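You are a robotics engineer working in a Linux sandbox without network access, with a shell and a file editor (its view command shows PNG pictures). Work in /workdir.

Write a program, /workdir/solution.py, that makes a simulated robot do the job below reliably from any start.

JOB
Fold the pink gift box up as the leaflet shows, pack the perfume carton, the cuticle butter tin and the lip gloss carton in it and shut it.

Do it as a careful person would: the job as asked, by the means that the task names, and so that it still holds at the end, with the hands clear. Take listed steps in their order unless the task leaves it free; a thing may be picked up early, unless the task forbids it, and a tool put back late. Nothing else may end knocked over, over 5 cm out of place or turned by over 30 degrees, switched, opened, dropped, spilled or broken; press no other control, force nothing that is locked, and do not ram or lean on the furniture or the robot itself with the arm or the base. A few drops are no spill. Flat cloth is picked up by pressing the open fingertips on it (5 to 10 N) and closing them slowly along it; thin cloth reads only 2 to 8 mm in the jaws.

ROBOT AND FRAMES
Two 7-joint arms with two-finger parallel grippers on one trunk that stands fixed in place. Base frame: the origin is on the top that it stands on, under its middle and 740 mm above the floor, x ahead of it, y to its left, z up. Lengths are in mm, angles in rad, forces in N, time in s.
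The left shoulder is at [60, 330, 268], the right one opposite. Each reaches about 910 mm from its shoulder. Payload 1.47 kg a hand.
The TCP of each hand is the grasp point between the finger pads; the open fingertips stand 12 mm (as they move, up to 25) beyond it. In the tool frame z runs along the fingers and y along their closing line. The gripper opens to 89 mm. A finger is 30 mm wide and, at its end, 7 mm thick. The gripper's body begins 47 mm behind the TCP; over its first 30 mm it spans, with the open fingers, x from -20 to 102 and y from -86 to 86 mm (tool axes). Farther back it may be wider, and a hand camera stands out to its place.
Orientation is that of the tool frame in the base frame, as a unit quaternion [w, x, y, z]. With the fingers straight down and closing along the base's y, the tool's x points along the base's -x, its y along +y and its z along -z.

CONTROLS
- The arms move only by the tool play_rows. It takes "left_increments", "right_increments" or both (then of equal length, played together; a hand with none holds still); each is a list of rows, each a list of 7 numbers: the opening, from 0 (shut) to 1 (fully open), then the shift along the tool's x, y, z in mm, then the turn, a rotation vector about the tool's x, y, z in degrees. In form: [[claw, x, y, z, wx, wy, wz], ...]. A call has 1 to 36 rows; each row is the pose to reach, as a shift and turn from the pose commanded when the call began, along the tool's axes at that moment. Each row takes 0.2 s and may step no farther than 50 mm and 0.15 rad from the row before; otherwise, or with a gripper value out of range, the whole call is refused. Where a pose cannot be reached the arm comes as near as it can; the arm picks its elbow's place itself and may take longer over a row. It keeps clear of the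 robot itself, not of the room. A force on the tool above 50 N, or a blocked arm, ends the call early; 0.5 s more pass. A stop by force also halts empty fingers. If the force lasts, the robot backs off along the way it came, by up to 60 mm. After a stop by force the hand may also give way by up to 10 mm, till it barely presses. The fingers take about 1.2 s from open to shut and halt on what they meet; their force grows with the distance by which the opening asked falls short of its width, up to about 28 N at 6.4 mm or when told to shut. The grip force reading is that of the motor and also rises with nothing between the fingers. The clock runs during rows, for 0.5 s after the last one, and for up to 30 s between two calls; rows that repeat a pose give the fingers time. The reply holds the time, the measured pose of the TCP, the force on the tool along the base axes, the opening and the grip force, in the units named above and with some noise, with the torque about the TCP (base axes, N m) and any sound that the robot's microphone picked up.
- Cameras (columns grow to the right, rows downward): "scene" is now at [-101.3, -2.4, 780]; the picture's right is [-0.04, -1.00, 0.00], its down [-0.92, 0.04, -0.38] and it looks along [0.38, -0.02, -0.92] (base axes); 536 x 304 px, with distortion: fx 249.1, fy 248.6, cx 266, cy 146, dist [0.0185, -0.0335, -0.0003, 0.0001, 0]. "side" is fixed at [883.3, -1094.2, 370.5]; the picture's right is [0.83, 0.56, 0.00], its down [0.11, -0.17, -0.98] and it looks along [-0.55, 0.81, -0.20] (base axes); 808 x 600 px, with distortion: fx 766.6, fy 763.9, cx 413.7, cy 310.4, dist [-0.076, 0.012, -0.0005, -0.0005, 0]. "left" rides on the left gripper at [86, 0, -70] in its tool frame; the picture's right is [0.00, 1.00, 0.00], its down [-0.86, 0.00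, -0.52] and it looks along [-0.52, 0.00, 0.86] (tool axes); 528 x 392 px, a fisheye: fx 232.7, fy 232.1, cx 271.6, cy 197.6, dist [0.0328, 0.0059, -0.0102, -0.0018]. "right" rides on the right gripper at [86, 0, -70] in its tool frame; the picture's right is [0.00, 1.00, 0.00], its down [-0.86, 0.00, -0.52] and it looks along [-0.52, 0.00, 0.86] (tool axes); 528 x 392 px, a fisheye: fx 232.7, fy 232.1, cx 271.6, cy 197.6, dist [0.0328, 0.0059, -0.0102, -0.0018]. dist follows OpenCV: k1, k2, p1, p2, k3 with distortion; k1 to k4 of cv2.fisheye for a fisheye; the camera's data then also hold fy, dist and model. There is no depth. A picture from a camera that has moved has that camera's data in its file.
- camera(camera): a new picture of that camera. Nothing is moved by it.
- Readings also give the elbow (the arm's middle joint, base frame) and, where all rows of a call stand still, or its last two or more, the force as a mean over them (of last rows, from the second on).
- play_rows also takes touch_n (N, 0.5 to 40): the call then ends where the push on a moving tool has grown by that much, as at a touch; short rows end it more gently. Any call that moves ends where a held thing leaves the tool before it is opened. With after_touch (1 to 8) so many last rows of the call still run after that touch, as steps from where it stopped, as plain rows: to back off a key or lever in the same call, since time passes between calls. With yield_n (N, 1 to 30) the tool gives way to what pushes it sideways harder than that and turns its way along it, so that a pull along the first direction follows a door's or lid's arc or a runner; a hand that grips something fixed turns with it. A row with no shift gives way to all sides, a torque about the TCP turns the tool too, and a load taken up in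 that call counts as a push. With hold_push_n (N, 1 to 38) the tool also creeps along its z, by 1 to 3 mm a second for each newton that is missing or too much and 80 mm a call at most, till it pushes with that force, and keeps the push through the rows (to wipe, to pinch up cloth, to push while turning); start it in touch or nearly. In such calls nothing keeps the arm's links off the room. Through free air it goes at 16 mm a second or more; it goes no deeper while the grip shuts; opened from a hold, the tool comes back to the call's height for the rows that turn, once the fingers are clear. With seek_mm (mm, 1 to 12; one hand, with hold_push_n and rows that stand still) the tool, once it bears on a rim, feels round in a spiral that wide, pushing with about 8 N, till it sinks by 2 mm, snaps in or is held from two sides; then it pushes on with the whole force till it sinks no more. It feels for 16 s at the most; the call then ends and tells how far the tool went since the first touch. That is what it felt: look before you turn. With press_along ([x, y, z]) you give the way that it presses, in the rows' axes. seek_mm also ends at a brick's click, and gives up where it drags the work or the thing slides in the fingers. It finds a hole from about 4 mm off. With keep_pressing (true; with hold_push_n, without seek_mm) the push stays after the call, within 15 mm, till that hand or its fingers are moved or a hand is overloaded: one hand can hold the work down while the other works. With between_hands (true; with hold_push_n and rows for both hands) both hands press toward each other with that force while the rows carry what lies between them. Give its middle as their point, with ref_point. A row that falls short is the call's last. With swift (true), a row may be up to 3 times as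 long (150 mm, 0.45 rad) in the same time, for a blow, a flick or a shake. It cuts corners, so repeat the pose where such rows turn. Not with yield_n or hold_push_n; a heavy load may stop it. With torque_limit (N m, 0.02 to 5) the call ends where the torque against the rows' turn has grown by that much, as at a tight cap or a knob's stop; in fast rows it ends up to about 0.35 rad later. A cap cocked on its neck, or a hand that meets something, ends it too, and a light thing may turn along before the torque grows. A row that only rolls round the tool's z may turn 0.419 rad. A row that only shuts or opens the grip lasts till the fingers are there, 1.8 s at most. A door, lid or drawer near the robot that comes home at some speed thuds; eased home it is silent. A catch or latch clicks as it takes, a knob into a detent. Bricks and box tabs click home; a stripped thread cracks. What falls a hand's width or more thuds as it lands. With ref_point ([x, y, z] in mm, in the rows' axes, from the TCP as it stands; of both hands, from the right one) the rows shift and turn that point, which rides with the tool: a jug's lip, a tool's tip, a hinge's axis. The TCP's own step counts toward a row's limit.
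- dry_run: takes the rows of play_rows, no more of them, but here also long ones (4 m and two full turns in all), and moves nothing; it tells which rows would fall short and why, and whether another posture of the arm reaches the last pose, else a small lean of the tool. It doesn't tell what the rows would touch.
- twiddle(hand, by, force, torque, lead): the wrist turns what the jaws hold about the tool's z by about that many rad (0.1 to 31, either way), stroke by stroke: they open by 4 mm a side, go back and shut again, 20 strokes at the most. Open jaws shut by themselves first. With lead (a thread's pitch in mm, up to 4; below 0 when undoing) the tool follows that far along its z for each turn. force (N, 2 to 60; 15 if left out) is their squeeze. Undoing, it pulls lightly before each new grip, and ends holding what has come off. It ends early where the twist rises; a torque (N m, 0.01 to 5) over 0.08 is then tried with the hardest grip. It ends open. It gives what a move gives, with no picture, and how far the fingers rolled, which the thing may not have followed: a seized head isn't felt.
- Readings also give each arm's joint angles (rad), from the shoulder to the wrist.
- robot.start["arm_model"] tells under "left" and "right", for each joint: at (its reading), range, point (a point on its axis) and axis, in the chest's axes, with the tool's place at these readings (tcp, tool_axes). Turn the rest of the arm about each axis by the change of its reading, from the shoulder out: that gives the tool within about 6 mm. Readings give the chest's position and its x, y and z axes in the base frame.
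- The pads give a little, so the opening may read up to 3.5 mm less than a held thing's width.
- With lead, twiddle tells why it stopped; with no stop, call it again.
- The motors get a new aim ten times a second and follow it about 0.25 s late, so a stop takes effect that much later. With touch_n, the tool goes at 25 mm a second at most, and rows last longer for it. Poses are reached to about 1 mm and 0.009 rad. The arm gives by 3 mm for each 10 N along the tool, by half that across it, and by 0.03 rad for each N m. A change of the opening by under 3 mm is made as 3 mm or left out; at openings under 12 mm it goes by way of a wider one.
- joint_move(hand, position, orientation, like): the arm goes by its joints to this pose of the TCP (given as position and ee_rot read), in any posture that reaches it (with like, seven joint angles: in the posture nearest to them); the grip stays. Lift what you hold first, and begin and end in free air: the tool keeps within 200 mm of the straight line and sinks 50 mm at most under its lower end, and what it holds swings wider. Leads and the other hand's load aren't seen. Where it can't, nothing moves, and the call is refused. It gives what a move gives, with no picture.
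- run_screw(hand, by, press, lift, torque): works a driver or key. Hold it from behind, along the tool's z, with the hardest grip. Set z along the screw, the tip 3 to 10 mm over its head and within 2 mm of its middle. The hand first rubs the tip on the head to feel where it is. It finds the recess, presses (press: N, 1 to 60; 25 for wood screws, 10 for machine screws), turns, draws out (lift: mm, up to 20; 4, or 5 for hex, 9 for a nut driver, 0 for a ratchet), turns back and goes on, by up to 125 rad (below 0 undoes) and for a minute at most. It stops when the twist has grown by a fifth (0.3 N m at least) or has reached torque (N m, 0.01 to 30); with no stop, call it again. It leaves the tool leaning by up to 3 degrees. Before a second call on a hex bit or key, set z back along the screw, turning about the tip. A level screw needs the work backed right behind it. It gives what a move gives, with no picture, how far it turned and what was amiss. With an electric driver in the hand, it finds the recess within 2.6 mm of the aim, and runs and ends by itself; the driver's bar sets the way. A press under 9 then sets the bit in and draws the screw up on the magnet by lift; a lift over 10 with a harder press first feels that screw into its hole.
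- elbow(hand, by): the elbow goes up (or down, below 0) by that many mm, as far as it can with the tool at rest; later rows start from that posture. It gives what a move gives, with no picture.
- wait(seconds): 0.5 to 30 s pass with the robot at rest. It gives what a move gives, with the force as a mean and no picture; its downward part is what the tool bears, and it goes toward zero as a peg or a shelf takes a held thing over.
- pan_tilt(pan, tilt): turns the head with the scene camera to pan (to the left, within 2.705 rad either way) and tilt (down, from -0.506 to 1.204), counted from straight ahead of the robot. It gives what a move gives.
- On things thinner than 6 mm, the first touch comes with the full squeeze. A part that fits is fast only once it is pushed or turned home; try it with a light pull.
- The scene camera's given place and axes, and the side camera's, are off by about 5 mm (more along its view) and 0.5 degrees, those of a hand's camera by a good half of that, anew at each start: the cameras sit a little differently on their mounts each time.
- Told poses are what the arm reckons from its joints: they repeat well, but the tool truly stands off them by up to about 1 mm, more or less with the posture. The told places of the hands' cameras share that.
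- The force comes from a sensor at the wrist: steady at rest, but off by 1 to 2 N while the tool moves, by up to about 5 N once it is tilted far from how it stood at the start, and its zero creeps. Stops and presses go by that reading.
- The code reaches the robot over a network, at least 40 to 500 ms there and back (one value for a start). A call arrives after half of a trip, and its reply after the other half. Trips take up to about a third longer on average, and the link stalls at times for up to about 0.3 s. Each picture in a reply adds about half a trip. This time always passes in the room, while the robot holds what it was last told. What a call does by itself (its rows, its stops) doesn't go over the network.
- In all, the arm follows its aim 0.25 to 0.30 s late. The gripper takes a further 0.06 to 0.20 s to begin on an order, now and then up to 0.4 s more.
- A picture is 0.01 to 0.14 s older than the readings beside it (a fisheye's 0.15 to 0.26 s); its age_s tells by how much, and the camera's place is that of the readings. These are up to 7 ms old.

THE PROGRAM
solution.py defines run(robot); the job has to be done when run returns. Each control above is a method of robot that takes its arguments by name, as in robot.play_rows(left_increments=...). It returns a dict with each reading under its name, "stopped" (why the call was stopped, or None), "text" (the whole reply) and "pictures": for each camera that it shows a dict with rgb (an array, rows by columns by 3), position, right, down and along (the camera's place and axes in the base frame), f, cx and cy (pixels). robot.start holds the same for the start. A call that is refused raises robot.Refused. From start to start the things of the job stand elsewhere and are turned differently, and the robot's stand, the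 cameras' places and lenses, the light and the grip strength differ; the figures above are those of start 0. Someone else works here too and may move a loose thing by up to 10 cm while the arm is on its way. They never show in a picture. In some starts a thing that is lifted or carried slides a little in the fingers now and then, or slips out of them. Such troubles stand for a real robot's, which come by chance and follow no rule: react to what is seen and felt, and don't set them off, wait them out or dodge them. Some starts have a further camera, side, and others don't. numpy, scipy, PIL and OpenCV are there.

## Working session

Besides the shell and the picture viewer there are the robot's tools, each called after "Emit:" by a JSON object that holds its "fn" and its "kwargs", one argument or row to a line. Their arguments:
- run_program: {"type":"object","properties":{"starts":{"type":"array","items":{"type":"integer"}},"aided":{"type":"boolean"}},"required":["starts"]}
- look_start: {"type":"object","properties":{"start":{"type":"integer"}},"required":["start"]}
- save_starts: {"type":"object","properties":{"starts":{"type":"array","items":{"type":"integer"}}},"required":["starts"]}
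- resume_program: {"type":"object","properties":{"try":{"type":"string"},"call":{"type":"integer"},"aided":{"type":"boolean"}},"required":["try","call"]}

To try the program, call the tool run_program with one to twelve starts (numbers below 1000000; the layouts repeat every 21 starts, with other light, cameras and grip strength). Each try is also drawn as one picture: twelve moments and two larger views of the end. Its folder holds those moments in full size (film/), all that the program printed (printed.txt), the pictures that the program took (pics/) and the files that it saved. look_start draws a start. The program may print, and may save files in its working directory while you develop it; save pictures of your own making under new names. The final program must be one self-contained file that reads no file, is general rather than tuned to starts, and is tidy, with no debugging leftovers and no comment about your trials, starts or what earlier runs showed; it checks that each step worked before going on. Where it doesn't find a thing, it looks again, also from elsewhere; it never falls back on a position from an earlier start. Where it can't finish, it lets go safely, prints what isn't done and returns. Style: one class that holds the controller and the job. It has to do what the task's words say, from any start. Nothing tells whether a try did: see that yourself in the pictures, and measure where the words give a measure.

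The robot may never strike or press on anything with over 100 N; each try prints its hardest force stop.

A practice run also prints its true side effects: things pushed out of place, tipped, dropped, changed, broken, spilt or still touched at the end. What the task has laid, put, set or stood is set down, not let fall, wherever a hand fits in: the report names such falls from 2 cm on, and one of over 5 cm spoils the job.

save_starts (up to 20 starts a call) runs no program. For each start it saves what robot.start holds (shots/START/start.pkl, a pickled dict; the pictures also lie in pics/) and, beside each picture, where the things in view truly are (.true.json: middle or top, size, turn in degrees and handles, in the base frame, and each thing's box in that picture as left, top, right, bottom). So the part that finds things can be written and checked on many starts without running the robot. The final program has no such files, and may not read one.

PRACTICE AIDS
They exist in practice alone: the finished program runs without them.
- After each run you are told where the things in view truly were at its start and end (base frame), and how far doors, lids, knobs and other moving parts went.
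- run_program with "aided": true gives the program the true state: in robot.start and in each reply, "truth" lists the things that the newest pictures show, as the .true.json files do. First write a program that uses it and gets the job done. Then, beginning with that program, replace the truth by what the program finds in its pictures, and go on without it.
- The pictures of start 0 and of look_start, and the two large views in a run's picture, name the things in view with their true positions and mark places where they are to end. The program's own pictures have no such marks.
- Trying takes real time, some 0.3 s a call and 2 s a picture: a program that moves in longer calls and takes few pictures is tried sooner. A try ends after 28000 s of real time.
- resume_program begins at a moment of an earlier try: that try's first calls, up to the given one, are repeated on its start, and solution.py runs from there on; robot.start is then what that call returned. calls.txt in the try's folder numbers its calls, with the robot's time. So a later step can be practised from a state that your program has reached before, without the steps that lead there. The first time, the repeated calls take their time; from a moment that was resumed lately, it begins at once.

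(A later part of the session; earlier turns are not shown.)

```bash
cd /workdir; head -370 src/e_job.py
```

```text
    # ---- Ways of touching the card

    @staticmethod
    def at_edge(hinge, out, radius, angle, lag=0., lean=0., kink=0.):
        """Shut fingers with their narrow side behind a flap's edge, and their tips `lag` past that edge."""
        out = np.array([*out, 0.])
        edge = np.array([*hinge, CARD / 2]) + radius * (out * cos(angle) + Z * sin(angle))
        slope = min(lean, 90 - angle - kink)
        point = edge - lag * (out * sin(slope) + Z * cos(slope)) + (out * sin(angle) - Z * cos(angle)) * CARD / 2
        point[2] = max(point[2], 2.5 + 30 * sin(lean))
        return tip_at(point, aim(out, out * lean), x=-15)

    def behind(self, panel, spot, R, folds):
        """Shut fingers against the outer face of a panel, at a spot (u, v) of the flat blank."""
        turned, shift = panel_frames({**self.folds, **folds})[panel]
        normal = np.clip(-4 * R.T @ turned[:, 2], -1, 1)
        return tip_at(turned @ [*spot, 0] + shift, R, x=-15 * normal[0], y=-11 * normal[1])

    def prepare(self, ways, shapes=()):
        """Bring the box to a place where one of the ways can be done. Returns that way and the working hand."""
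        flat, planner = self.folds['front'] < 60, None
        for attempt in range(30 if flat else 6):
            (cost,), (choice,) = self.rate(ways, shapes, self.place[None])
            self.note('plan', cost, choice[1], self.place, choice[0].get('tag'))
            limit, move = cost - .6 - attempt * (.05 if flat else .4), None
            if limit > .2 and self.folds['lid'] < 15:  # A lid that has begun to come down leaves no grip on the front wall.
                planner = planner or (self.slide_plan if flat else self.carry_plan)(ways, shapes)
                move = planner(limit)
            if move is None:
                break
            move()
            self.look()
        if move or cost > CEILING:
            raise Blocked('the box does not come to a place where the hands can work on it')
        return choice

    def carry(self, number, path):
        """Slide the box along a path of places in one of the grips on its front wall."""
        hand, hold = self.wall_grips[0][number]
        poses = [placed(hold, place) for place in path]
        self.tried.update([hand, number])
        self.travel(hand, backed(poses[0], 50), [*poses, backed(poses[-1], 50)], self.card(0, path[::2]))
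        self.tried.subtract([hand, number])
        self.confirm(hand)
        self.take_wall(hand, hold)
        self.move(hand, *(placed(hold._replace(o=0), place) for place in path[1:]), step=20, rest=1)
        self.place = path[-1]
        self.grip(hand, hold.o)
        self.withdraw(hand, 50)

    def drag(self, spots, shift, twist):
        """Press the open fingertips on one of the spots of the flat blank, and shift or twist it. It lags behind."""
        parts, options = np.linspace(0, 1, 5), []
        for hand, spot, roll in itertools.product(HANDS, spots, range(0, 360, 180 if twist else 45)):
            ways, turns = ((parts - (1 - share) / 2) / share for share in (DRAG_SHARE, TWIST_SHARE))
            places = spread(spot[None], self.place) + np.outer(ways, shift) + np.outer(self.place[2] + roll + turns * twist, Z)
            poses = placed(tip_at(Z * CARD, aim(X), OPEN), places)
            cost = max(self.stroke_cost(hand, backed(poses, height)) for height in (0, 60))
            cost += shortfall(self.off_edges(poses.p).min(), 60, 15) + 2 * self.tried[hand]
            cost += np.linalg.norm(poses.p[0] - self.goal[hand].p) / 2000 + (1 - poses.R[0, :, 0] @ self.goal[hand].R[:, 0]) / 10
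            options.append((cost, hand, spot, [Pose(p, R, OPEN) for p, R in zip(poses.p, poses.R)]))
        options = sorted(options, key=lambda option: option[0])
        cost, hand, spot, poses = min((option for option in options[:5] if option[0] < options[0][0] + 3),
                                      key=lambda option: option[0] + self.route(option[1], backed(option[3][0], 60), None, 2)[1] / 2)
        self.note('plan', 'drag', cost, hand, spot, shift, twist)
        self.tried[hand] += 1
        self.travel(hand, shifted(poses[0], Z * 60), poses)
        self.tried[hand] -= 1
        self.move(hand, shifted(poses[0], Z * 10), rest=1)
        self.touch(hand, -Z * 18)
        self.move(hand, self.goal[hand], rest=3, hold_push_n=10)
        self.place = slid(self.place, spot, shift, twist)
        self.move(hand, *(shifted(pose, self.goal[hand].p - poses[0].p) for pose in poses[1:]), step=7, hold_push_n=10)
        self.withdraw(hand, 150 if self.arm_cost(hand, backed(self.goal[hand], 150))[0] < cost + 1 else 60)

    def slide_leaflet(self, target):
        """Grip the leaflet by its top edge and take it to another place, just off the table and a little way back from the box."""
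        path = np.vstack([self.leaflet, np.linspace(self.leaflet, target, 5) + turn(Z, self.table[2]) @ Y * 15, target])
        options = []
        for hand, along, side, lean in itertools.product(HANDS, range(-150, 151, 25), (1, -1), (0, 15, 30)):
            tip = turn(X, SLOPE) @ [along, LEAFLET[1] - 38, -1]
            grip = tip_at(tip, turn(X, SLOPE - 90) @ aim(side * X, (-side * lean, 0)))._replace(o=OPEN)
            cost = max(self.stroke_cost(hand, placed(grip, path), 'leaflet'),
                       self.stroke_cost(hand, placed(shifted(grip, Z * 90), path[[0, -1]])))
            options.append((cost + (along / 120) ** 2 + (lean / 40) ** 2, hand, grip))
        cost, hand, grip = min(options, key=lambda option: option[0])
        self.note('plan', 'leaflet', cost, hand, grip.p, grip.R[:, 0], target)
        if cost > CEILING:
            raise Blocked('the leaflet is out of reach')
        poses = [placed(grip, place) for place in path]
        outline = np.vstack([rim(BOARD, lying(0, SLOPE)(place))[::4] for place in path])
        self.travel(hand, shifted(poses[0], Z * 90), poses, np.c_[outline, np.zeros(len(outline))])
        zero = self.force(hand)
        self.busy.add(hand)
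        if self.move(hand, poses[0], step=12, touch_n=3):
            raise Blocked('the fingers did not come down over the leaflet')
        self.move(hand, *(poses[0]._replace(o=opening) for opening in np.linspace(40, 0, 9)), rest=2)
        self.note('gripped', self.measured(hand).o, self.force(hand) - zero)
        if not .5 < self.measured(hand).o < 10:
            raise Blocked('the leaflet is not between the fingers')
        if self.move(hand, *(shifted(pose, Z * 6)._replace(o=0) for pose in poses), step=5, touch_n=12):
            raise Blocked('something is in the way of the leaflet')
        self.leaflet = target
        self.note('slid', self.measured(hand).o, self.force(hand) - zero)
        self.move(hand, poses[-1]._replace(o=0), step=2, rest=2)
        self.note('stood', self.measured(hand).o, self.force(hand) - zero)
        self.grip(hand, OPEN)
        self.move(hand, shifted(poses[-1], Z * 90), step=20, rest=1)
        self.settle(hand)
        self.busy.discard(hand)

    def confirm(self, hand):
        """Check from where a hand is that nobody has moved the box since the last look."""
        state = self.box_state()
        fit = self.fit([self.view(hand)], BLANK, box_frames, 'pink', state, np.r_[3, 3, 1.5, np.full(len(CREASES), 1.5)])
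        self.note('confirm', hand, fit)
        moved = fit.count > 30 and (fit.share < .3 or np.linalg.norm((fit.state - state)[:3] * [1, 1, 2]) > 7)
        if moved and self.tried['alarm'] < 2:  # After two looks that found it in place, this one picture is the one at fault.
            self.tried['alarm'] += 1
            raise Blocked('the box is not where it was')

    def take_places(self, hand, start, hold, force=0):
        """Bring one hand to where its work starts. The other one presses on the box with `force`, or else grips it."""
        holder = OTHER[hand]
        above = {hand: placed(start, self.place), holder: placed(backed(hold, 75), self.place)}
        first = max(HANDS, key=lambda h: self.route(h, above[h], above[OTHER[h]], 0)[1] + .5 * (h == holder))
        self.travel(first, above[first], [placed(hold, self.place)] * (first == holder))
        self.busy.add(first)
        if first == hand:
            self.travel(holder, above[holder])
        self.confirm(holder)
        if force:
            self.follow(holder, [backed(shifted(hold, Z * 14), 20), shifted(hold, Z * 14)], rest=1)
            self.press(holder, force)
        else:
            self.take_wall(holder, hold)
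        if first == holder:
            self.travel(hand, above[hand])
        self.busy.discard(hand)

    def take_wall(self, hand, hold):
        self.follow(hand, [backed(hold, 42)])
        self.approach(hand, hold, 'front', 'back')
        self.grip(hand, 0)
        self.busy.add(hand)

    def approach(self, hand, pose, *creases):
        """Go to a pose of the box frame. Nothing is in the way unless one of these creases is not at its angle."""
        if self.follow(hand, [pose], step=12, touch_n=7):
            self.expect(dict.fromkeys(creases, (None, 25)))
            raise Blocked(f'something is in the way of the {hand} hand')

    def let_up(self, hand):
        self.anchor = None
        if self.reading[hand + '_gripper_force'] > 15 and self.measured(hand).o > 1:
            self.grip(hand, 34)
        self.settle(hand)
        self.withdraw(hand)

    def lift_edge(self, hand, hinge, out, radius, top, push):
        """Raise a flat flap by friction: push on its edge and swing the fingertip up round its crease.

        Returns whether the flap is still felt at the top of the swing.
        """
        outward = turn(Z, self.place[2]) @ [*out, 0]
        self.follow(hand, [shifted(self.at_edge(hinge, out, radius + 7, 0), Z * 3)], rest=2)
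        zero = self.force(hand)
        self.touch(hand, -Z * 12, 2)
        level, give = self.goal[hand], self.give(hand)
        wanted = outward * (push + 1) + Z * 3
        self.move(hand, shifted(level, -outward * 7 - Z * .5), shifted(level, -outward * 7 - .7 * give @ wanted),
                  step=5, rest=1)
        self.load(hand, wanted, zero)
        start = shifted(self.goal[hand], give @ (Z * 3 + outward * push))
        rays = [outward * cos(angle) + Z * sin(angle) for angle in np.linspace(0, top, 7)[1:]]
        self.move(hand, *(shifted(start, (ray - outward) * radius - give @ ray * push) for ray in rays), rest=2)
        return (self.force(hand) - zero) @ outward > 2.5

    # ---- The steps of the leaflet

    def fold_front(self):
        ways = []
        for side, camera in itertools.product((1, -1), (X, -X)):
            sweep = [self.at_edge((-side * 30, -54), -Y[:2], 61, angle, 15) for angle in range(14, 151, 8)]
            flick = self.at_edge((side * 50, -54), -Y[:2], 70, 0)
            ways.append(dict(side=side, sweep=sweep, work=[flick, sweep[0], sweep[9], sweep[-1]], tag=(side, camera),
                             hold=tip_at((side * 58, 22, CARD), aim(camera, (side * 22, 8)))))
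        way, hand = self.prepare(ways, [{'front': 90}])
        self.take_places(hand, shifted(way['work'][0], Z * 50), way['hold'], 25)
        flat = self.folds['front'] < 10
        self.expect({'front': (86, 10), **{('front ear', side): (-8, 8) for side in (1, -1)}})
        if flat and not self.lift_edge(hand, (way['side'] * 50, -54), -Y[:2], 63, 42, 11):
            raise Blocked('the front wall slipped off the fingertip')
        clear = shifted(self.at_edge((way['side'] * 50, -54), -Y[:2], 78, 0), Z * 3)
        sweep = way['sweep']
        self.follow(hand, [shifted(clear, Z * 35), clear, clear, shifted(sweep[0], -Y * 14), *sweep], rest=1)
        self.note('pushed')
        self.wait(8)
        self.follow(hand, [*sweep[:8:-1], shifted(sweep[9], -Y * 25), shifted(sweep[9], -Y * 25 + Z * 50)])
        self.let_up(OTHER[hand])

    def lift_tuck(self):
        ways = [dict(u=u, work=[self.at_edge((u, 221.4), Y[:2], 63, angle) for angle in (0, 50)], tag=(u, camera, lean),
                     hold=tip_at((u, 168, CARD), aim(camera, (lean, -18))))
                for u in (-45, 45) for camera in (X, -X, -Y) for lean in (-15, 15)]
        way, hand = self.prepare(ways)
        self.take_places(hand, shifted(way['work'][0], Z * 50), way['hold'], 25)
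        self.expect({'tuck': (24, 10)})
        self.lift_edge(hand, (way['u'], 221.4), Y[:2], 56.6, 52, 11)
        self.wait(3)
        self.follow(hand, [shifted(way['work'][1], Y * 35), shifted(way['work'][1], Y * 35 + Z * 30)])
        self.let_up(OTHER[hand])

    def fold_back(self):
        """Swing the back wall up by the tuck flap's edge, then push it on over by the lid."""
        ways = []
        for side, u, (spot, lean) in itertools.product((1, -1), (0, 55), ((155, 25), (203, 6))):
            hinge = (side * u, 54)
            up = [self.at_edge(hinge, Y[:2], 218, angle, 16, np.interp(angle, (20, 70), (25, 0)), 22)
                  for angle in range(6, 115, 6)]
            over = [self.at_edge(hinge, Y[:2], np.interp(angle, (90, 125, 144), (167, 135, 120)), angle, 28,
                                 np.interp(angle, (55, 105), (25, 0))) for angle in range(42, 145, 6)]
            ways.append(dict(work=[shifted(up[0], Y * 16), *up, *over], up=up, over=over, tag=(side, u, spot),
                             hold=tip_at((side * spot, 0, CARD), aim(side * X, (side * lean, 0)), OPEN)))
        way, hand = self.prepare(ways, [{'back': 45}, {'back': 90}, {'back': 135}])
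        up, over = way['up'], way['over']
        self.take_places(hand, shifted(way['work'][0], Z * 50), way['hold'], 22)
        low = self.folds['back'] < 50
        self.expect({'back': (80, 10), 'lid': (0, 8), 'tuck': (None, 8),
                     **{(part, side): (None, 6) for part in ('back ear', 'wing') for side in (1, -1)}})
        if low:
            self.follow(hand, [way['work'][0]] * 4 + [up[0], *up], step=25)  # It pauses, so as not to cut the corner.
            self.note('up')
            self.wait(5)
            self.follow(hand, [*up[:7:-1], shifted(up[7], Y * 15)], step=25)
        self.follow(hand, over, step=25)
        self.note('over')
        self.wait(8)
        self.follow(hand, [*over[:4:-1], shifted(over[5], Y * 20 + Z * 10), shifted(over[5], Y * 20 + Z * 90)], step=25)
        self.let_up(OTHER[hand])

    @staticmethod
    def far_holds(side):
        """Grips on the front wall, away from one side."""
        return [tip_at((-side * 50, -54, 34), aim(-side * X, (-side * lean, 0)), 34.) for lean in (5, 17)]

    def fold_ear(self, side, wall):
        """Turn an ear in, past square, so that it springs back to nearly square. `wall` is -1 in front, 1 behind."""
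        ear = ('back ear' if wall > 0 else 'front ear', side)
        R = aim((side, -.36), (side * 42, -24)) if wall > 0 else aim(side * X, (side * 20, 0))
        sweep = [self.behind(ear, (side * 123, wall * (86 if wall > 0 else 80)), R, {ear: angle})
                 for angle in np.linspace(self.folds[ear] - 27, 144, 13)]
        sweep[0] = shifted(sweep[0], [side * 6, 8 * (wall > 0), 0])
        entry = shifted(sweep[0], [side * 45, 0, 30])
        back = [pose for pose in sweep[::-1] if side * (pose.p + pose.R[:, 2] * 25)[0] < 118][:6]
        way, hand = self.prepare([dict(work=[entry, *sweep], hold=hold) for hold in self.far_holds(side)])
        self.take_places(hand, entry, way['hold'])
        self.approach(hand, sweep[0], ear)
        self.expect({ear: (82, 10), PANELS[ear][0]: (None, 6), **({('wing', side): (None, 8), 'lid': (None, 4)} if wall > 0 else {})})
        self.follow(hand, sweep[1:], step=20)
        self.note('ear')
        self.wait(8)
        self.follow(hand, back, step=20)
        self.withdraw(hand, 70)
        self.let_up(OTHER[hand])

    def lift_side(self, side):
        """Bend the end of a side flap up, so that a finger can get under it."""
        out = side * X[:2]
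        work = [self.at_edge((side * 160, -12), out, radius, angle) for radius, angle in ((72, 0), (65, 60))]
        way, hand = self.prepare([dict(work=work, hold=hold) for hold in self.far_holds(side)])
        self.take_places(hand, shifted(work[0], Z * 50), way['hold'])
        self.expect({('outer', side): (None, 4), ('top', side): (3, 3), ('inner', side): (25, 10)})
        self.lift_edge(hand, (side * 160, -12), out, 65, 60, 8)
        self.wait(4)
        self.follow(hand, [shifted(work[1], side * X * 45), shifted(work[1], side * X * 45 + Z * 40)], step=25)
        self.let_up(OTHER[hand])

    def tip_lid_back(self):
        """Bend the lid back, so that it leaves room over the box."""
        ways = []
        for side in (1, -1):
            sweep = [self.at_edge((side * 55, 54), -Y[:2], 154, angle, 16) for angle in range(58, 131, 8)]
            sweep = [shifted(pose, Z * 63) for pose in sweep]
            ways += [dict(work=[shifted(sweep[0], Z * 60), *sweep], hold=hold) for hold in self.far_holds(side)]
        way, hand = self.prepare(ways, [{'lid': -40}])
        self.take_places(hand, way['work'][0], way['hold'])
        self.expect({'lid': (-14, 10), 'tuck': (None, 6)})
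        self.follow(hand, way['work'][1:], step=25)
        self.note('lid')
        self.wait(6)
        self.follow(hand, way['work'][::-1], step=30)
        self.let_up(OTHER[hand])

    @staticmethod
    def over_side(side, u, z, lean, opening=0.):
        """The hand across a side wall, leaning outward, with the edge of its inner finger's pad at (u, z)."""
        R = aim(-Y, (side * lean, -11))
        return tip_at((side * u, -10, z), R, opening, y=-np.sign(side * R[0, 1]) * opening / 2)

    def caging(self, side):
        """Poses in which the fingers close loosely round a side flap's inner wall, stand the flap up and let it sink back."""
        def along(outer, lean, opening, depth=22):
            out, across = np.array([sin(lean), cos(lean)]), np.array([-cos(lean), sin(lean)])
            crease = [93.3, CARD / 2] + 63 * np.array([cos(outer), sin(outer)]) + 7 * unit(out + 2 * np.array([cos(outer), sin(outer)]))
            return self.over_side(side, *crease + depth * out + (opening - 3.5) * across, lean, opening)
        entry = [self.over_side(side, u, z, 44, 46.) for u, z in ((217, 82), (217, 43), (172, 43))]
        return (entry + [along(0, 44, opening) for opening in (46., 40., 34., 28., 22., 16., 11., 7.)]
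                + [along(outer, 44 - outer / 2, 7.) for outer in range(12, 85, 12)]
                + [along(64, 14, 7.), along(45, 25, 7.), along(45, 25, 14.), along(45, 25, 14., 90)])

    def raising(self, side, outer):
        """Poses in which shut fingers push a half-raised side flap upright and come to stand on its ridge."""
        keys = []
        for angle in np.linspace(outer, 78, 4):
            turned, shift = panel_frames({('outer', side): angle, ('top', side): 10, ('inner', side): 35})['inner', side]
            u, _, z = turned @ [side * 171, 0, -6] + shift
            keys.append((side * u, z, np.interp(angle, (40, 78), (44, 18))))
        keys[:0] = [(keys[0][0] + out, keys[0][1] + up, keys[0][2]) for out, up in ((70, 20), (60, -15), (22, -15))]
        return [self.over_side(side, *key) for key in keys + [(91, 81, 18), (87, 76, 15)]]

    def rolling(self, side, outer):
        """Poses in which one finger stands the outer wall up and the other one rolls the inner wall down behind it."""
        keys = [(93.3 + 48 * cos(angle) + 1.5 - 60, 1.5 + 48 * sin(angle) + 60, 45, 85) for angle in np.linspace(outer - 14, 90, 5)]
        keys += [(55, 82, 38, 51), (72, 70, 28, 26), (76, 61, 18, 21), (71, 53, 8, 25), (65, 41, 0, 31), (61, 28, 0, 35),
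                 (62, 17, 0, 34), (67, 11, 0, 29), (76, 11, 0, 20), (84.8, 11, 0, 10)]
        poses = [self.over_side(side, *key) for key in keys]
        return [backed(poses[0], 55), *poses]

    def ear_hold(self, side):
        """A grip on a back ear."""
        lean = 90 - self.folds['back']
        return tip_at([side * 90, 54, CARD / 2] + turn(X, -lean) @ [0, -37, 24], aim(-Y, (0, lean - 22)), 44.)

    def clamp(self, hand, side):
        """From now on, reckon the box's place from a hand that grips one of its sides."""
        def pads():
            return backed(self.measured(hand), -15).p

        def place():
            yaw = self.place[2] + wrap(2 * (heading(self.measured(hand).R[:, 1]) - self.place[2])) / 2
            return np.r_[(pads() - turn(Z, yaw) @ spot)[:2], yaw]
        spot = [side * 90, self.local(pads(), self.place)[1], 0]
        self.anchor = place

    def square_walls(self, hand, side, hold):
        """Swing the back wall upright by the gripped ear. Then grip the tips of both ears and press the box down.

        The ears are gripped so high above the floor that both walls stand square once the fingertips reach it.
        """
        hinge, swing = np.array([0, 54, CARD / 2]), turn(X, 89 - self.folds['back'])
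        self.follow(hand, [Pose(hinge + swing @ (hold.p - hinge), swing @ hold.R, 0)], step=4, rest=3)
        self.note('nudged', self.measured(hand).o)
        self.grip(hand, hold.o)
        height = (13, 11.7, 14.3)[self.tried['ears'] % 3]
        self.follow(hand, [tip_at((side * 90, 2.5, height), aim(-Y, (0, -14)), hold.o)], rest=1)
        self.note('between')
        self.grip(hand, 0)
        gripped = self.measured(hand)
        if not 1.5 < gripped.o < 6:
            raise Blocked('the ears are not between the fingers')
        self.tried['ears'] += 1
        self.clamp(hand, side)
        self.move(hand, self.goal[hand], rest=16, hold_push_n=27, keep_pressing=True, press_along=(-Z @ gripped.R).tolist())
        self.note('square', self.measured(hand).p[2] - reach(0), self.measured(hand).p - gripped.p)

    def roll_side(self, side):
        """Stand a side flap up, crease its ridge, roll it in over the ears and press its tabs home.

        The crease under the ridge is stiffer than the one beyond it, so it only bends when the ridge itself is pressed.
```

```bash
cd /workdir; tail -n +371 src/e_job.py
```

```text
        """
        outer = self.folds['outer', side]
        creased = side in self.creased and outer > 30
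        caging = self.caging(side) if outer < 30 else []
        raising = [] if creased else self.raising(side, 44 if caging else outer)
        rolling = self.rolling(side, outer if creased else 50)
        hold = tip_at((-side * 90, 0, 34), aim(-Y, (0, -14)), 40.) if self.locked else self.ear_hold(-side)
        way, hand = self.prepare([dict(work=caging + raising + rolling, hold=hold)])
        self.take_places(hand, way['work'][0], way['hold'])
        self.expect({'front': (None, 5), 'back': (None, 8), 'lid': (None, 5), ('outer', side): (55, 20), ('top', side): (50, 20),
                     ('inner', side): (30, 20), **{(ear, end): (None, 5) for ear in ('front ear', 'back ear') for end in (1, -1)}})
        if self.locked:
            self.clamp(OTHER[hand], -side)
        else:
            self.square_walls(OTHER[hand], -side, hold)
        clicks = self.clicks
        if caging:
            self.follow(hand, caging, step=12)
            self.note('caged')
        if not creased:
            self.follow(hand, raising[:2], step=20)
            zero, felt = self.force(hand), []
            self.follow(hand, raising[2:], step=12)
            self.note('raised')
            sag = self.give(hand) @ turn(Z, self.place[2]) @ [side * .3, 0, 1]
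            for u, z, lean, force in ((86, 73, 15, 8), (85, 71, 13, 14), (83, 68, 6, 18), (81, 65, 0, 14)):
                self.move(hand, shifted(placed(self.over_side(side, u, z, lean), self.place), -sag * force), step=2, rest=1)
                self.note('ridge', self.local(self.measured(hand).p + self.measured(hand).R[:, 2] * reach(0), self.place))
                felt.append(self.force(hand)[2] - zero[2])
            if max(felt) < 4:
                raise Blocked('the side flap did not come up')
            self.wait(6)
            if self.measured(hand).p[2] - reach(0) > 67:
                raise Blocked('the ridge of the side flap rests on a wall')
            self.creased.add(side)
            self.follow(hand, [self.over_side(side, 100, 95, 20), self.over_side(side, 150, 135, 40)], step=20)
            self.note('off')
            self.follow(hand, rolling[:1], rest=3)
        zero = self.force(hand)
        self.follow(hand, rolling[1:], step=5, rest=1)
        self.note('rolled')
        self.grip(hand, 0)
        self.note('shut', self.reading[hand + '_opening'])
        self.load(hand, np.zeros(3), zero)
        self.note('centred', self.reading[hand + '_opening'], self.local(self.measured(hand).p + self.measured(hand).R[:, 2] * reach(0), self.place))
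        if not 6.5 < self.measured(hand).o < 13:
            raise Blocked('the side walls did not close over the ears')
        self.move(hand, *[self.goal[hand]._replace(o=opening) for opening in (13, 13, 13, 20)], rest=1)
        self.note('open')
        self.move(hand, backed(self.goal[hand], 70), step=20)
        ridge = self.over_side(side, 88.5, 76, 0)
        self.follow(hand, [ridge], rest=5)
        self.note('above')
        self.press(hand, 28)
        self.note('pressed')
        if self.clicks > clicks:
            self.lock(side)
        self.withdraw(hand, 70)
        self.let_up(OTHER[hand])

    def lock(self, side):
        """Note that a side's tabs have clicked home, which holds its walls and ears square."""
        self.locked.add(side)
        parts = {'outer': 92, 'top': 92, 'inner': 86, 'front ear': 90, 'back ear': 90}
        square = {'front': 89, 'back': 89, **{(part, end): angle for part, angle in parts.items() for end in self.locked}}
        self.folds.update(square)
        self.doubts.update(dict.fromkeys(square, 1))

    @staticmethod
    def grasp(present, pitch, tilt=0):
        """The hand on a present, in a frame under its middle with x along its length."""
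        return tip_at((0, 0, 3.5 + 15 * sin(pitch)), aim(X, (pitch, tilt)), present.width)

    def way_in(self, present, pitch, side):
        """Poses of the box frame that take a present down into the box, the camera toward the front."""
        grasp, tip, poses = self.grasp(present, pitch), max(pitch - 21, 0), []
        for u, v, height, tilt, twist in present.way:
            R = turn(Y, -tilt * np.sign(u) * side) @ turn(Z, twist * side - 90) @ turn(Y, -tip)
            height += CARD + present.width / 2 * sin(tilt) + present.length / 2 * sin(tip)
            poses.append(Pose([side * u, v, height] + R @ grasp.p, R @ grasp.R, 0))
        return poses

    def pick_plan(self, name, hand, pitch):
        """Cost of the best grip of one hand on a present, and that grip in the present's frame."""
        present, place = PRESENTS[name], self.presents[name]
        angles = grid(np.arange(0, 360, 15 if present.length == present.width else 180), (0, -7, 7, -13, 13))
        options = [placed(shifted(self.grasp(present, pitch, tilt), Z * 4)._replace(o=present.width + 16), (0, 0, by))
                   for by, tilt, _ in angles]
        grips = self.stack([placed(option, place) for option in options])
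        cost, balls = self.arm_cost(hand, grips, 'tray')
        cost = np.maximum(cost, self.arm_cost(hand, backed(grips, 100))[0]) + (angles[:, 1] / 11) ** 2
        if self.lies_within(name, 0):
            cost += shortfall(self.gap(balls, self.card(0)), 0, 5)
        fingers = grips.p[:, None] + grid((-15, 0, 15), np.array([-1, 1]) * (present.width / 2 + 14)) @ np.swapaxes(grips.R, 1, 2)
        for other in set(self.presents) - {name}:
            beyond = abs(self.local(fingers, self.presents[other])[..., :2]) - np.array(PRESENTS[other][:2]) / 2
            cost += shortfall(beyond.max(-1).min(-1), 8, 8)
        return cost.min(), options[cost.argmin()]

    def pick_up(self, name, hand, grip, then):
        """Check from just above a present that it is still there, feel for what it lies on, grip it and lift it."""
        planned = self.presents[name]
        self.travel(hand, placed(backed(grip, 100), planned), [placed(grip, planned), *then])
        there = self.sight(name, self.view(hand), planned, 15)
        self.hints[name] = seen = self.presents.pop(name)
        if not there:
            raise Blocked(f'the {name} is not where it was')
        grip = placed(grip, np.r_[seen[:2], planned[2] + wrap(2 * (seen[2] - planned[2])) / 2])
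        self.move(hand, backed(grip, 35), rest=1)
        if not self.move(hand, grip, shifted(grip, -Z * 12), step=3, touch_n=3) or self.goal[hand].p[2] > grip.p[2] + 6:
            raise Blocked(f'the fingers did not come down beside the {name}')
        self.move(hand, shifted(self.goal[hand], Z * 3.5), rest=1)
        self.picked = (hand, self.goal[hand])
        self.busy.add(hand)
        self.grip(hand, 0)
        self.note('grip', self.reading[hand + '_opening'], self.picked[1].p - grip.p)
        self.move(hand, shifted(self.goal[hand], Z * 15), shifted(backed(self.goal[hand], 40), Z * 15), step=15, rest=2)
        self.check_grip(hand)

    def check_grip(self, hand):
        if self.measured(hand).o < 10:
            self.picked = None
            raise Blocked('the present is not between the fingers')

    def set_down(self, hand):
        """Lower the present until it is borne, and let go of it."""
        self.move(hand, shifted(self.goal[hand], -Z * 16), step=1.5, touch_n=3)
        self.note('down', self.local(self.goal[hand].p, self.place), self.reading[hand + '_opening'])
        self.grip(hand, self.measured(hand).o + 6)
        self.picked = None
        self.withdraw(hand, 90)

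    def pack(self, name):
        present, ways = PRESENTS[name], []
        for pitch, side in itertools.product((12, 21, 30), self.packing_sides):
            extra = {hand: self.pick_plan(name, hand, pitch)[0] + pitch / 100 for hand in HANDS}
            work = [pose._replace(o=present.width) for pose in self.way_in(present, pitch, side)]
            ways.append(dict(work=work, extra=extra, pitch=pitch, side=side, tag=(pitch, side, extra)))
        way, hand = self.prepare(ways) if not self.lies_within(name, 0) else self.rate(ways, (), self.place[None])[1][0]
        poses = self.way_in(present, way['pitch'], way['side'])
        self.pick_up(name, hand, self.pick_plan(name, hand, way['pitch'])[1], [placed(pose, self.place) for pose in poses])
        self.travel(hand, placed(poses[0], self.place))
        self.check_grip(hand)
        self.confirm(hand)
        # A touch well down in the box is the floor or another present. Higher up, it is the rim.
        if self.follow(hand, poses[1:], step=12, touch_n=7) and self.goal[hand].p[2] > poses[-1].p[2] + 32:
            raise Blocked(f'the {name} does not go into the box')
        self.packing_sides = (way['side'],)
        self.hints[name] = np.r_[self.goal[hand].p[:2], self.place[2] + 90]
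        self.set_down(hand)

    def lies_within(self, name, margin):
        """Whether a present is in the box, so far from the front and the side walls."""
        outline = self.local(rim(present_shape(PRESENTS[name])[0], lying()(self.presents[name])), self.place)
        return abs(outline[:, 0]).max() < 89 - margin and -56 + margin < outline[:, 1].min() and outline[:, 1].max() < 62

    def crease_tuck(self):
        """Press the tuck flap's edge down toward the lid's hinge, so that the flap folds and the lid stays."""
        ways = []
        for side, camera in itertools.product((1, -1), (-Y, Y)):
            sweep = []
            for angle in np.linspace(self.folds['tuck'], 146, 12):
                lid = np.interp(angle, (self.folds['tuck'], 90), (self.folds['lid'], -20))
                turned, shift = panel_frames({**self.folds, 'lid': lid, 'tuck': angle})['tuck']
                edge, face = np.array([(0, 278, 1.5), (0, 261.4, 0)]) @ turned.T + shift
                sweep.append(tip_at((side * 45, edge[1] + 1.6, max(edge[2], face[2]) + .5), aim(camera)))
            ways += [dict(work=[shifted(sweep[0], Z * 25), *sweep], hold=hold) for hold in self.far_holds(side)]
        way, hand = self.prepare(ways, [{'lid': -30}])
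        self.take_places(hand, way['work'][0], way['hold'])
        self.expect({'tuck': (88, 10), 'lid': (None, 8)})
        self.follow(hand, way['work'][1:], step=12)
        self.note('tuck')
        self.wait(8)
        self.follow(hand, way['work'][:2:-1], step=30)
        self.let_up(OTHER[hand])

    def fold_wing(self, side):
        """Turn a wing of the lid in as far as it goes, so that it springs back to nearly square."""
        wing, sweep = ('wing', side), []
        for angle in np.linspace(self.folds[wing] - 28, 156, 13):
            part = np.clip((angle - 10) / 134, 0, 1)
            R = aim((side, -.6 * part), (side * (40 - 10 * part), 18 - 43 * part))
            sweep.append(self.behind(wing, (side * 120, 158), R, {wing: angle}))
        entry = shifted(sweep[0], [side * 30, 15, 40])
        way, hand = self.prepare([dict(work=[entry, *sweep], hold=hold) for hold in self.far_holds(side)])
        self.take_places(hand, entry, way['hold'])
        self.approach(hand, sweep[0], wing, 'lid')
        self.expect({wing: (89, 10), 'lid': (None, 5), 'tuck': (None, 5)})
        self.follow(hand, sweep[1:], step=20)
        self.note('wing')
        self.wait(8)
        self.follow(hand, sweep[:4:-1], step=20)
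        self.withdraw(hand, 70)
        self.let_up(OTHER[hand])

    def shut_lid(self):
        """Straddle the lid's upper crease: one finger brings the lid down and the other steers the tuck flap in."""
        # The lid's angle, how far from that crease the rear finger pushes it, the opening and the hand's tilt.
        keys = ((0, 20, 78, 0), (18, 20, 78, 0), (30, 20, 75, 0), (36, 21, 66, 0), (42, 26, 42.7, 4), (46, 30, 42.7, 11),
                (50, 34, 42.7, 17), (54, 38, 46.2, 20), (58, 42, 46.2, 21), (62, 42, 46.2, 24), (66, 42, 46.2, 25),
                (71, 39, 54, 0), (76, 34, 58, 0), (83, 26, 61, 0), (91, 16, 61, 0))
        keys = [(self.folds['lid'] - 12, 18, 84, 0), *(key for key in keys if key[0] > min(self.folds['lid'], 45))]
        ways = []
        for side in (1, -1):
            sweep = []
            for lid, behind, opening, tilt in keys:
                turned, shift = panel_frames({'back': 90, 'lid': lid})['lid']
                rear = turned @ [-side * 15, 221.4 - behind, 0] + shift + Y * 2 * self.tried['lid']
                sweep.append(tip_at(rear - turn(X, tilt) @ Y * opening / 2, aim(-side * X, (0, -tilt)), opening))
            ways.append(dict(work=[shifted(sweep[0], Z * 45), *sweep], tag=side,
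                             hold=tip_at((side * 102, -10, 62.5), aim(side * X, (side * 25, 0)))))
        way, hand = self.prepare(ways)
        self.take_places(hand, way['work'][0], way['hold'], 20)
        self.approach(hand, way['work'][1], 'lid', 'tuck')
        self.expect({'lid': (90, 10), 'tuck': (90, 8), **{('wing', side): (None, 5) for side in (1, -1)}})
        zero = self.force(hand)
        for k, pose in enumerate(way['work'][2:]):
            if np.linalg.norm(self.force(hand) - zero) > 11:
                self.tried['lid'] += 1
                self.expect({'lid': (40, 25)})
                raise Blocked('the tuck flap has landed on the front wall')
            self.follow(hand, [pose], step=8, rest=1)
            self.note('shut', keys[k + 1][0], self.reading[hand + '_gripper_force'])
        self.wait(4)
        self.withdraw(hand, 50)
        self.note('released')
        self.let_up(OTHER[hand])

    def press_lid(self):
        """Press the lid's front edge home."""
        way, hand = self.prepare([dict(work=[tip_at((0, -38, 100), aim(camera)), tip_at((0, -38, 62), aim(camera))])
                                  for camera in (X, -X, Y, -Y)])
        self.travel(hand, placed(shifted(way['work'][0], Z * 20), self.place))
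        self.confirm(hand)
        self.expect({'lid': (91, 8)})
        self.follow(hand, way['work'], step=8, touch_n=12)
        self.move(hand, self.goal[hand], rest=8, hold_push_n=12)
        self.note('pressed', self.measured(hand).p[2] - reach(0))
        self.tried['home'] += self.measured(hand).p[2] - reach(0) < 66
        self.withdraw(hand, 70)

    # ---- The job

    def let_go(self):
        """Bring both hands clear, the one that holds the box last. A present in the hand goes back where it lay."""
        if self.picked:
            hand, pose = self.picked
            with contextlib.suppress(Blocked):
                self.withdraw(hand, 50)
                self.busy.add(hand)
                self.travel(hand, shifted(backed(pose, 40), Z * 25)._replace(o=0))
                self.move(hand, shifted(pose, Z * 8)._replace(o=0), step=12, touch_n=5)
                self.set_down(hand)
        loaded = set(self.picked[:1] if self.picked else ())
        for hand in sorted(set(HANDS) - loaded, key=lambda hand: hand in self.busy):
            with contextlib.suppress(Blocked):
                if self.measured(hand).p[2] < 230 or hand in self.busy:
                    self.let_up(hand)
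        self.busy = loaded

    def ensure(self, what, done, step, *arguments):
        """Do a step, and look, until it is done."""
        self.shunned, self.tried = [], Counter()
        for _ in range(5):
            if done():
                return
            self.note('step', what)
            try:
                step(*arguments)
            except Blocked as trouble:
                print(f'Trying again to {what}: {trouble}')
                self.shunned.append(self.place)
                self.let_go()
            self.look()
        if not done():
            raise Failed(f'could not {what}')

    def bend(self, what, crease, angle, step, *arguments):
        self.ensure(what, lambda: self.folds[crease] > angle, step, *arguments)

    def stand_leaflet(self, what, place):
        self.ensure(what, lambda: np.linalg.norm((self.locate_leaflet() - place) * [1, 1, 2]) < 18, self.slide_leaflet, place)

    def make_room(self):
        """If the leaflet stands where both hands have to work, it waits at the table's end until the box is shut."""
        if self.off_leaflet(WORKPLACE, self.leaflet) < 150:
            tray = self.local(spread(grid((-.5, .5), (-.5, .5)) * [*TRAY, 0], self.tray), self.table)
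            end = -np.sign(self.local(WORKPLACE, self.table)[0]) * (TABLE[0] - LEAFLET[0] - 130) / 2
            place = np.r_[spread(np.array([end, max(55, tray[:, 1].max() + 35), 0]), self.table)[0, :2], self.table[2]]
            self.way_home = np.linspace(place, self.leaflet, 4)[1:]
            self.stand_leaflet('move the leaflet aside', place)

    def tidy_up(self):
        if len(self.way_home):
            self.stand_leaflet('put the leaflet back', self.way_home[-1])

    def fold_tray(self):
        self.bend('fold the front wall up', 'front', 74, self.fold_front)
        self.bend('bend the tuck flap', 'tuck', 14, self.lift_tuck)
        self.bend('fold the back wall up', 'back', 72, self.fold_back)
        for side, (wall, ear) in itertools.product((1, -1), ((-1, 'front ear'), (1, 'back ear'))):
            self.bend(f'turn a {ear} in', (ear, side), 68, self.fold_ear, side, wall)
        for side in (-1, 1):
            self.ensure('bend a side flap', lambda: sum(self.folds[part, side] for part in ('outer', 'top', 'inner')) > 18,
                        self.lift_side, side)
            self.ensure('roll a side wall in', lambda: side in self.locked, self.roll_side, side)
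            self.ensure('tip the lid back', lambda: self.folds['lid'] < -7, self.tip_lid_back)

    def pack_presents(self):
        def packed(name):
            if name not in self.presents:
                self.locate(name)
            return self.lies_within(name, 8)  # The lid's flaps need room along the walls.
        for _ in range(2):  # The second time round shows whether packing one has shoved another.
            for name in PRESENTS:
                self.ensure(f'pack the {name}', functools.partial(packed, name), self.pack, name)
            self.presents, self.hints = {}, dict.fromkeys(PRESENTS, self.place)

    def fold_lid(self):
        self.bend('fold the tuck flap', 'tuck', 76, self.crease_tuck)
        for side in (1, -1):
            self.bend('fold a wing of the lid', ('wing', side), 82, self.fold_wing, side)
        self.reserved = self.way_home
        self.bend('bring the lid down', 'lid', 66, self.shut_lid)
        self.ensure('press the lid home', lambda: self.tried['home'] and self.folds['lid'] > 80, self.press_lid)

    def work(self):
        stages = [('find the things', self.survey), ('make room', self.make_room), ('fold the box up', self.fold_tray),
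                  ('pack the presents', self.pack_presents), ('shut the box', self.fold_lid), ('tidy up', self.tidy_up)]
        try:
            while stages:
                stages[0][1]()
                stages.pop(0)
        except (Failed, Blocked) as trouble:
            print(f'Stopped: {trouble}. Not done: {", ".join(what for what, _ in stages)}.')
            self.let_go()
        else:
            print('The box is folded, packed and shut.')


def run(robot):
    Packer(robot).work()
```

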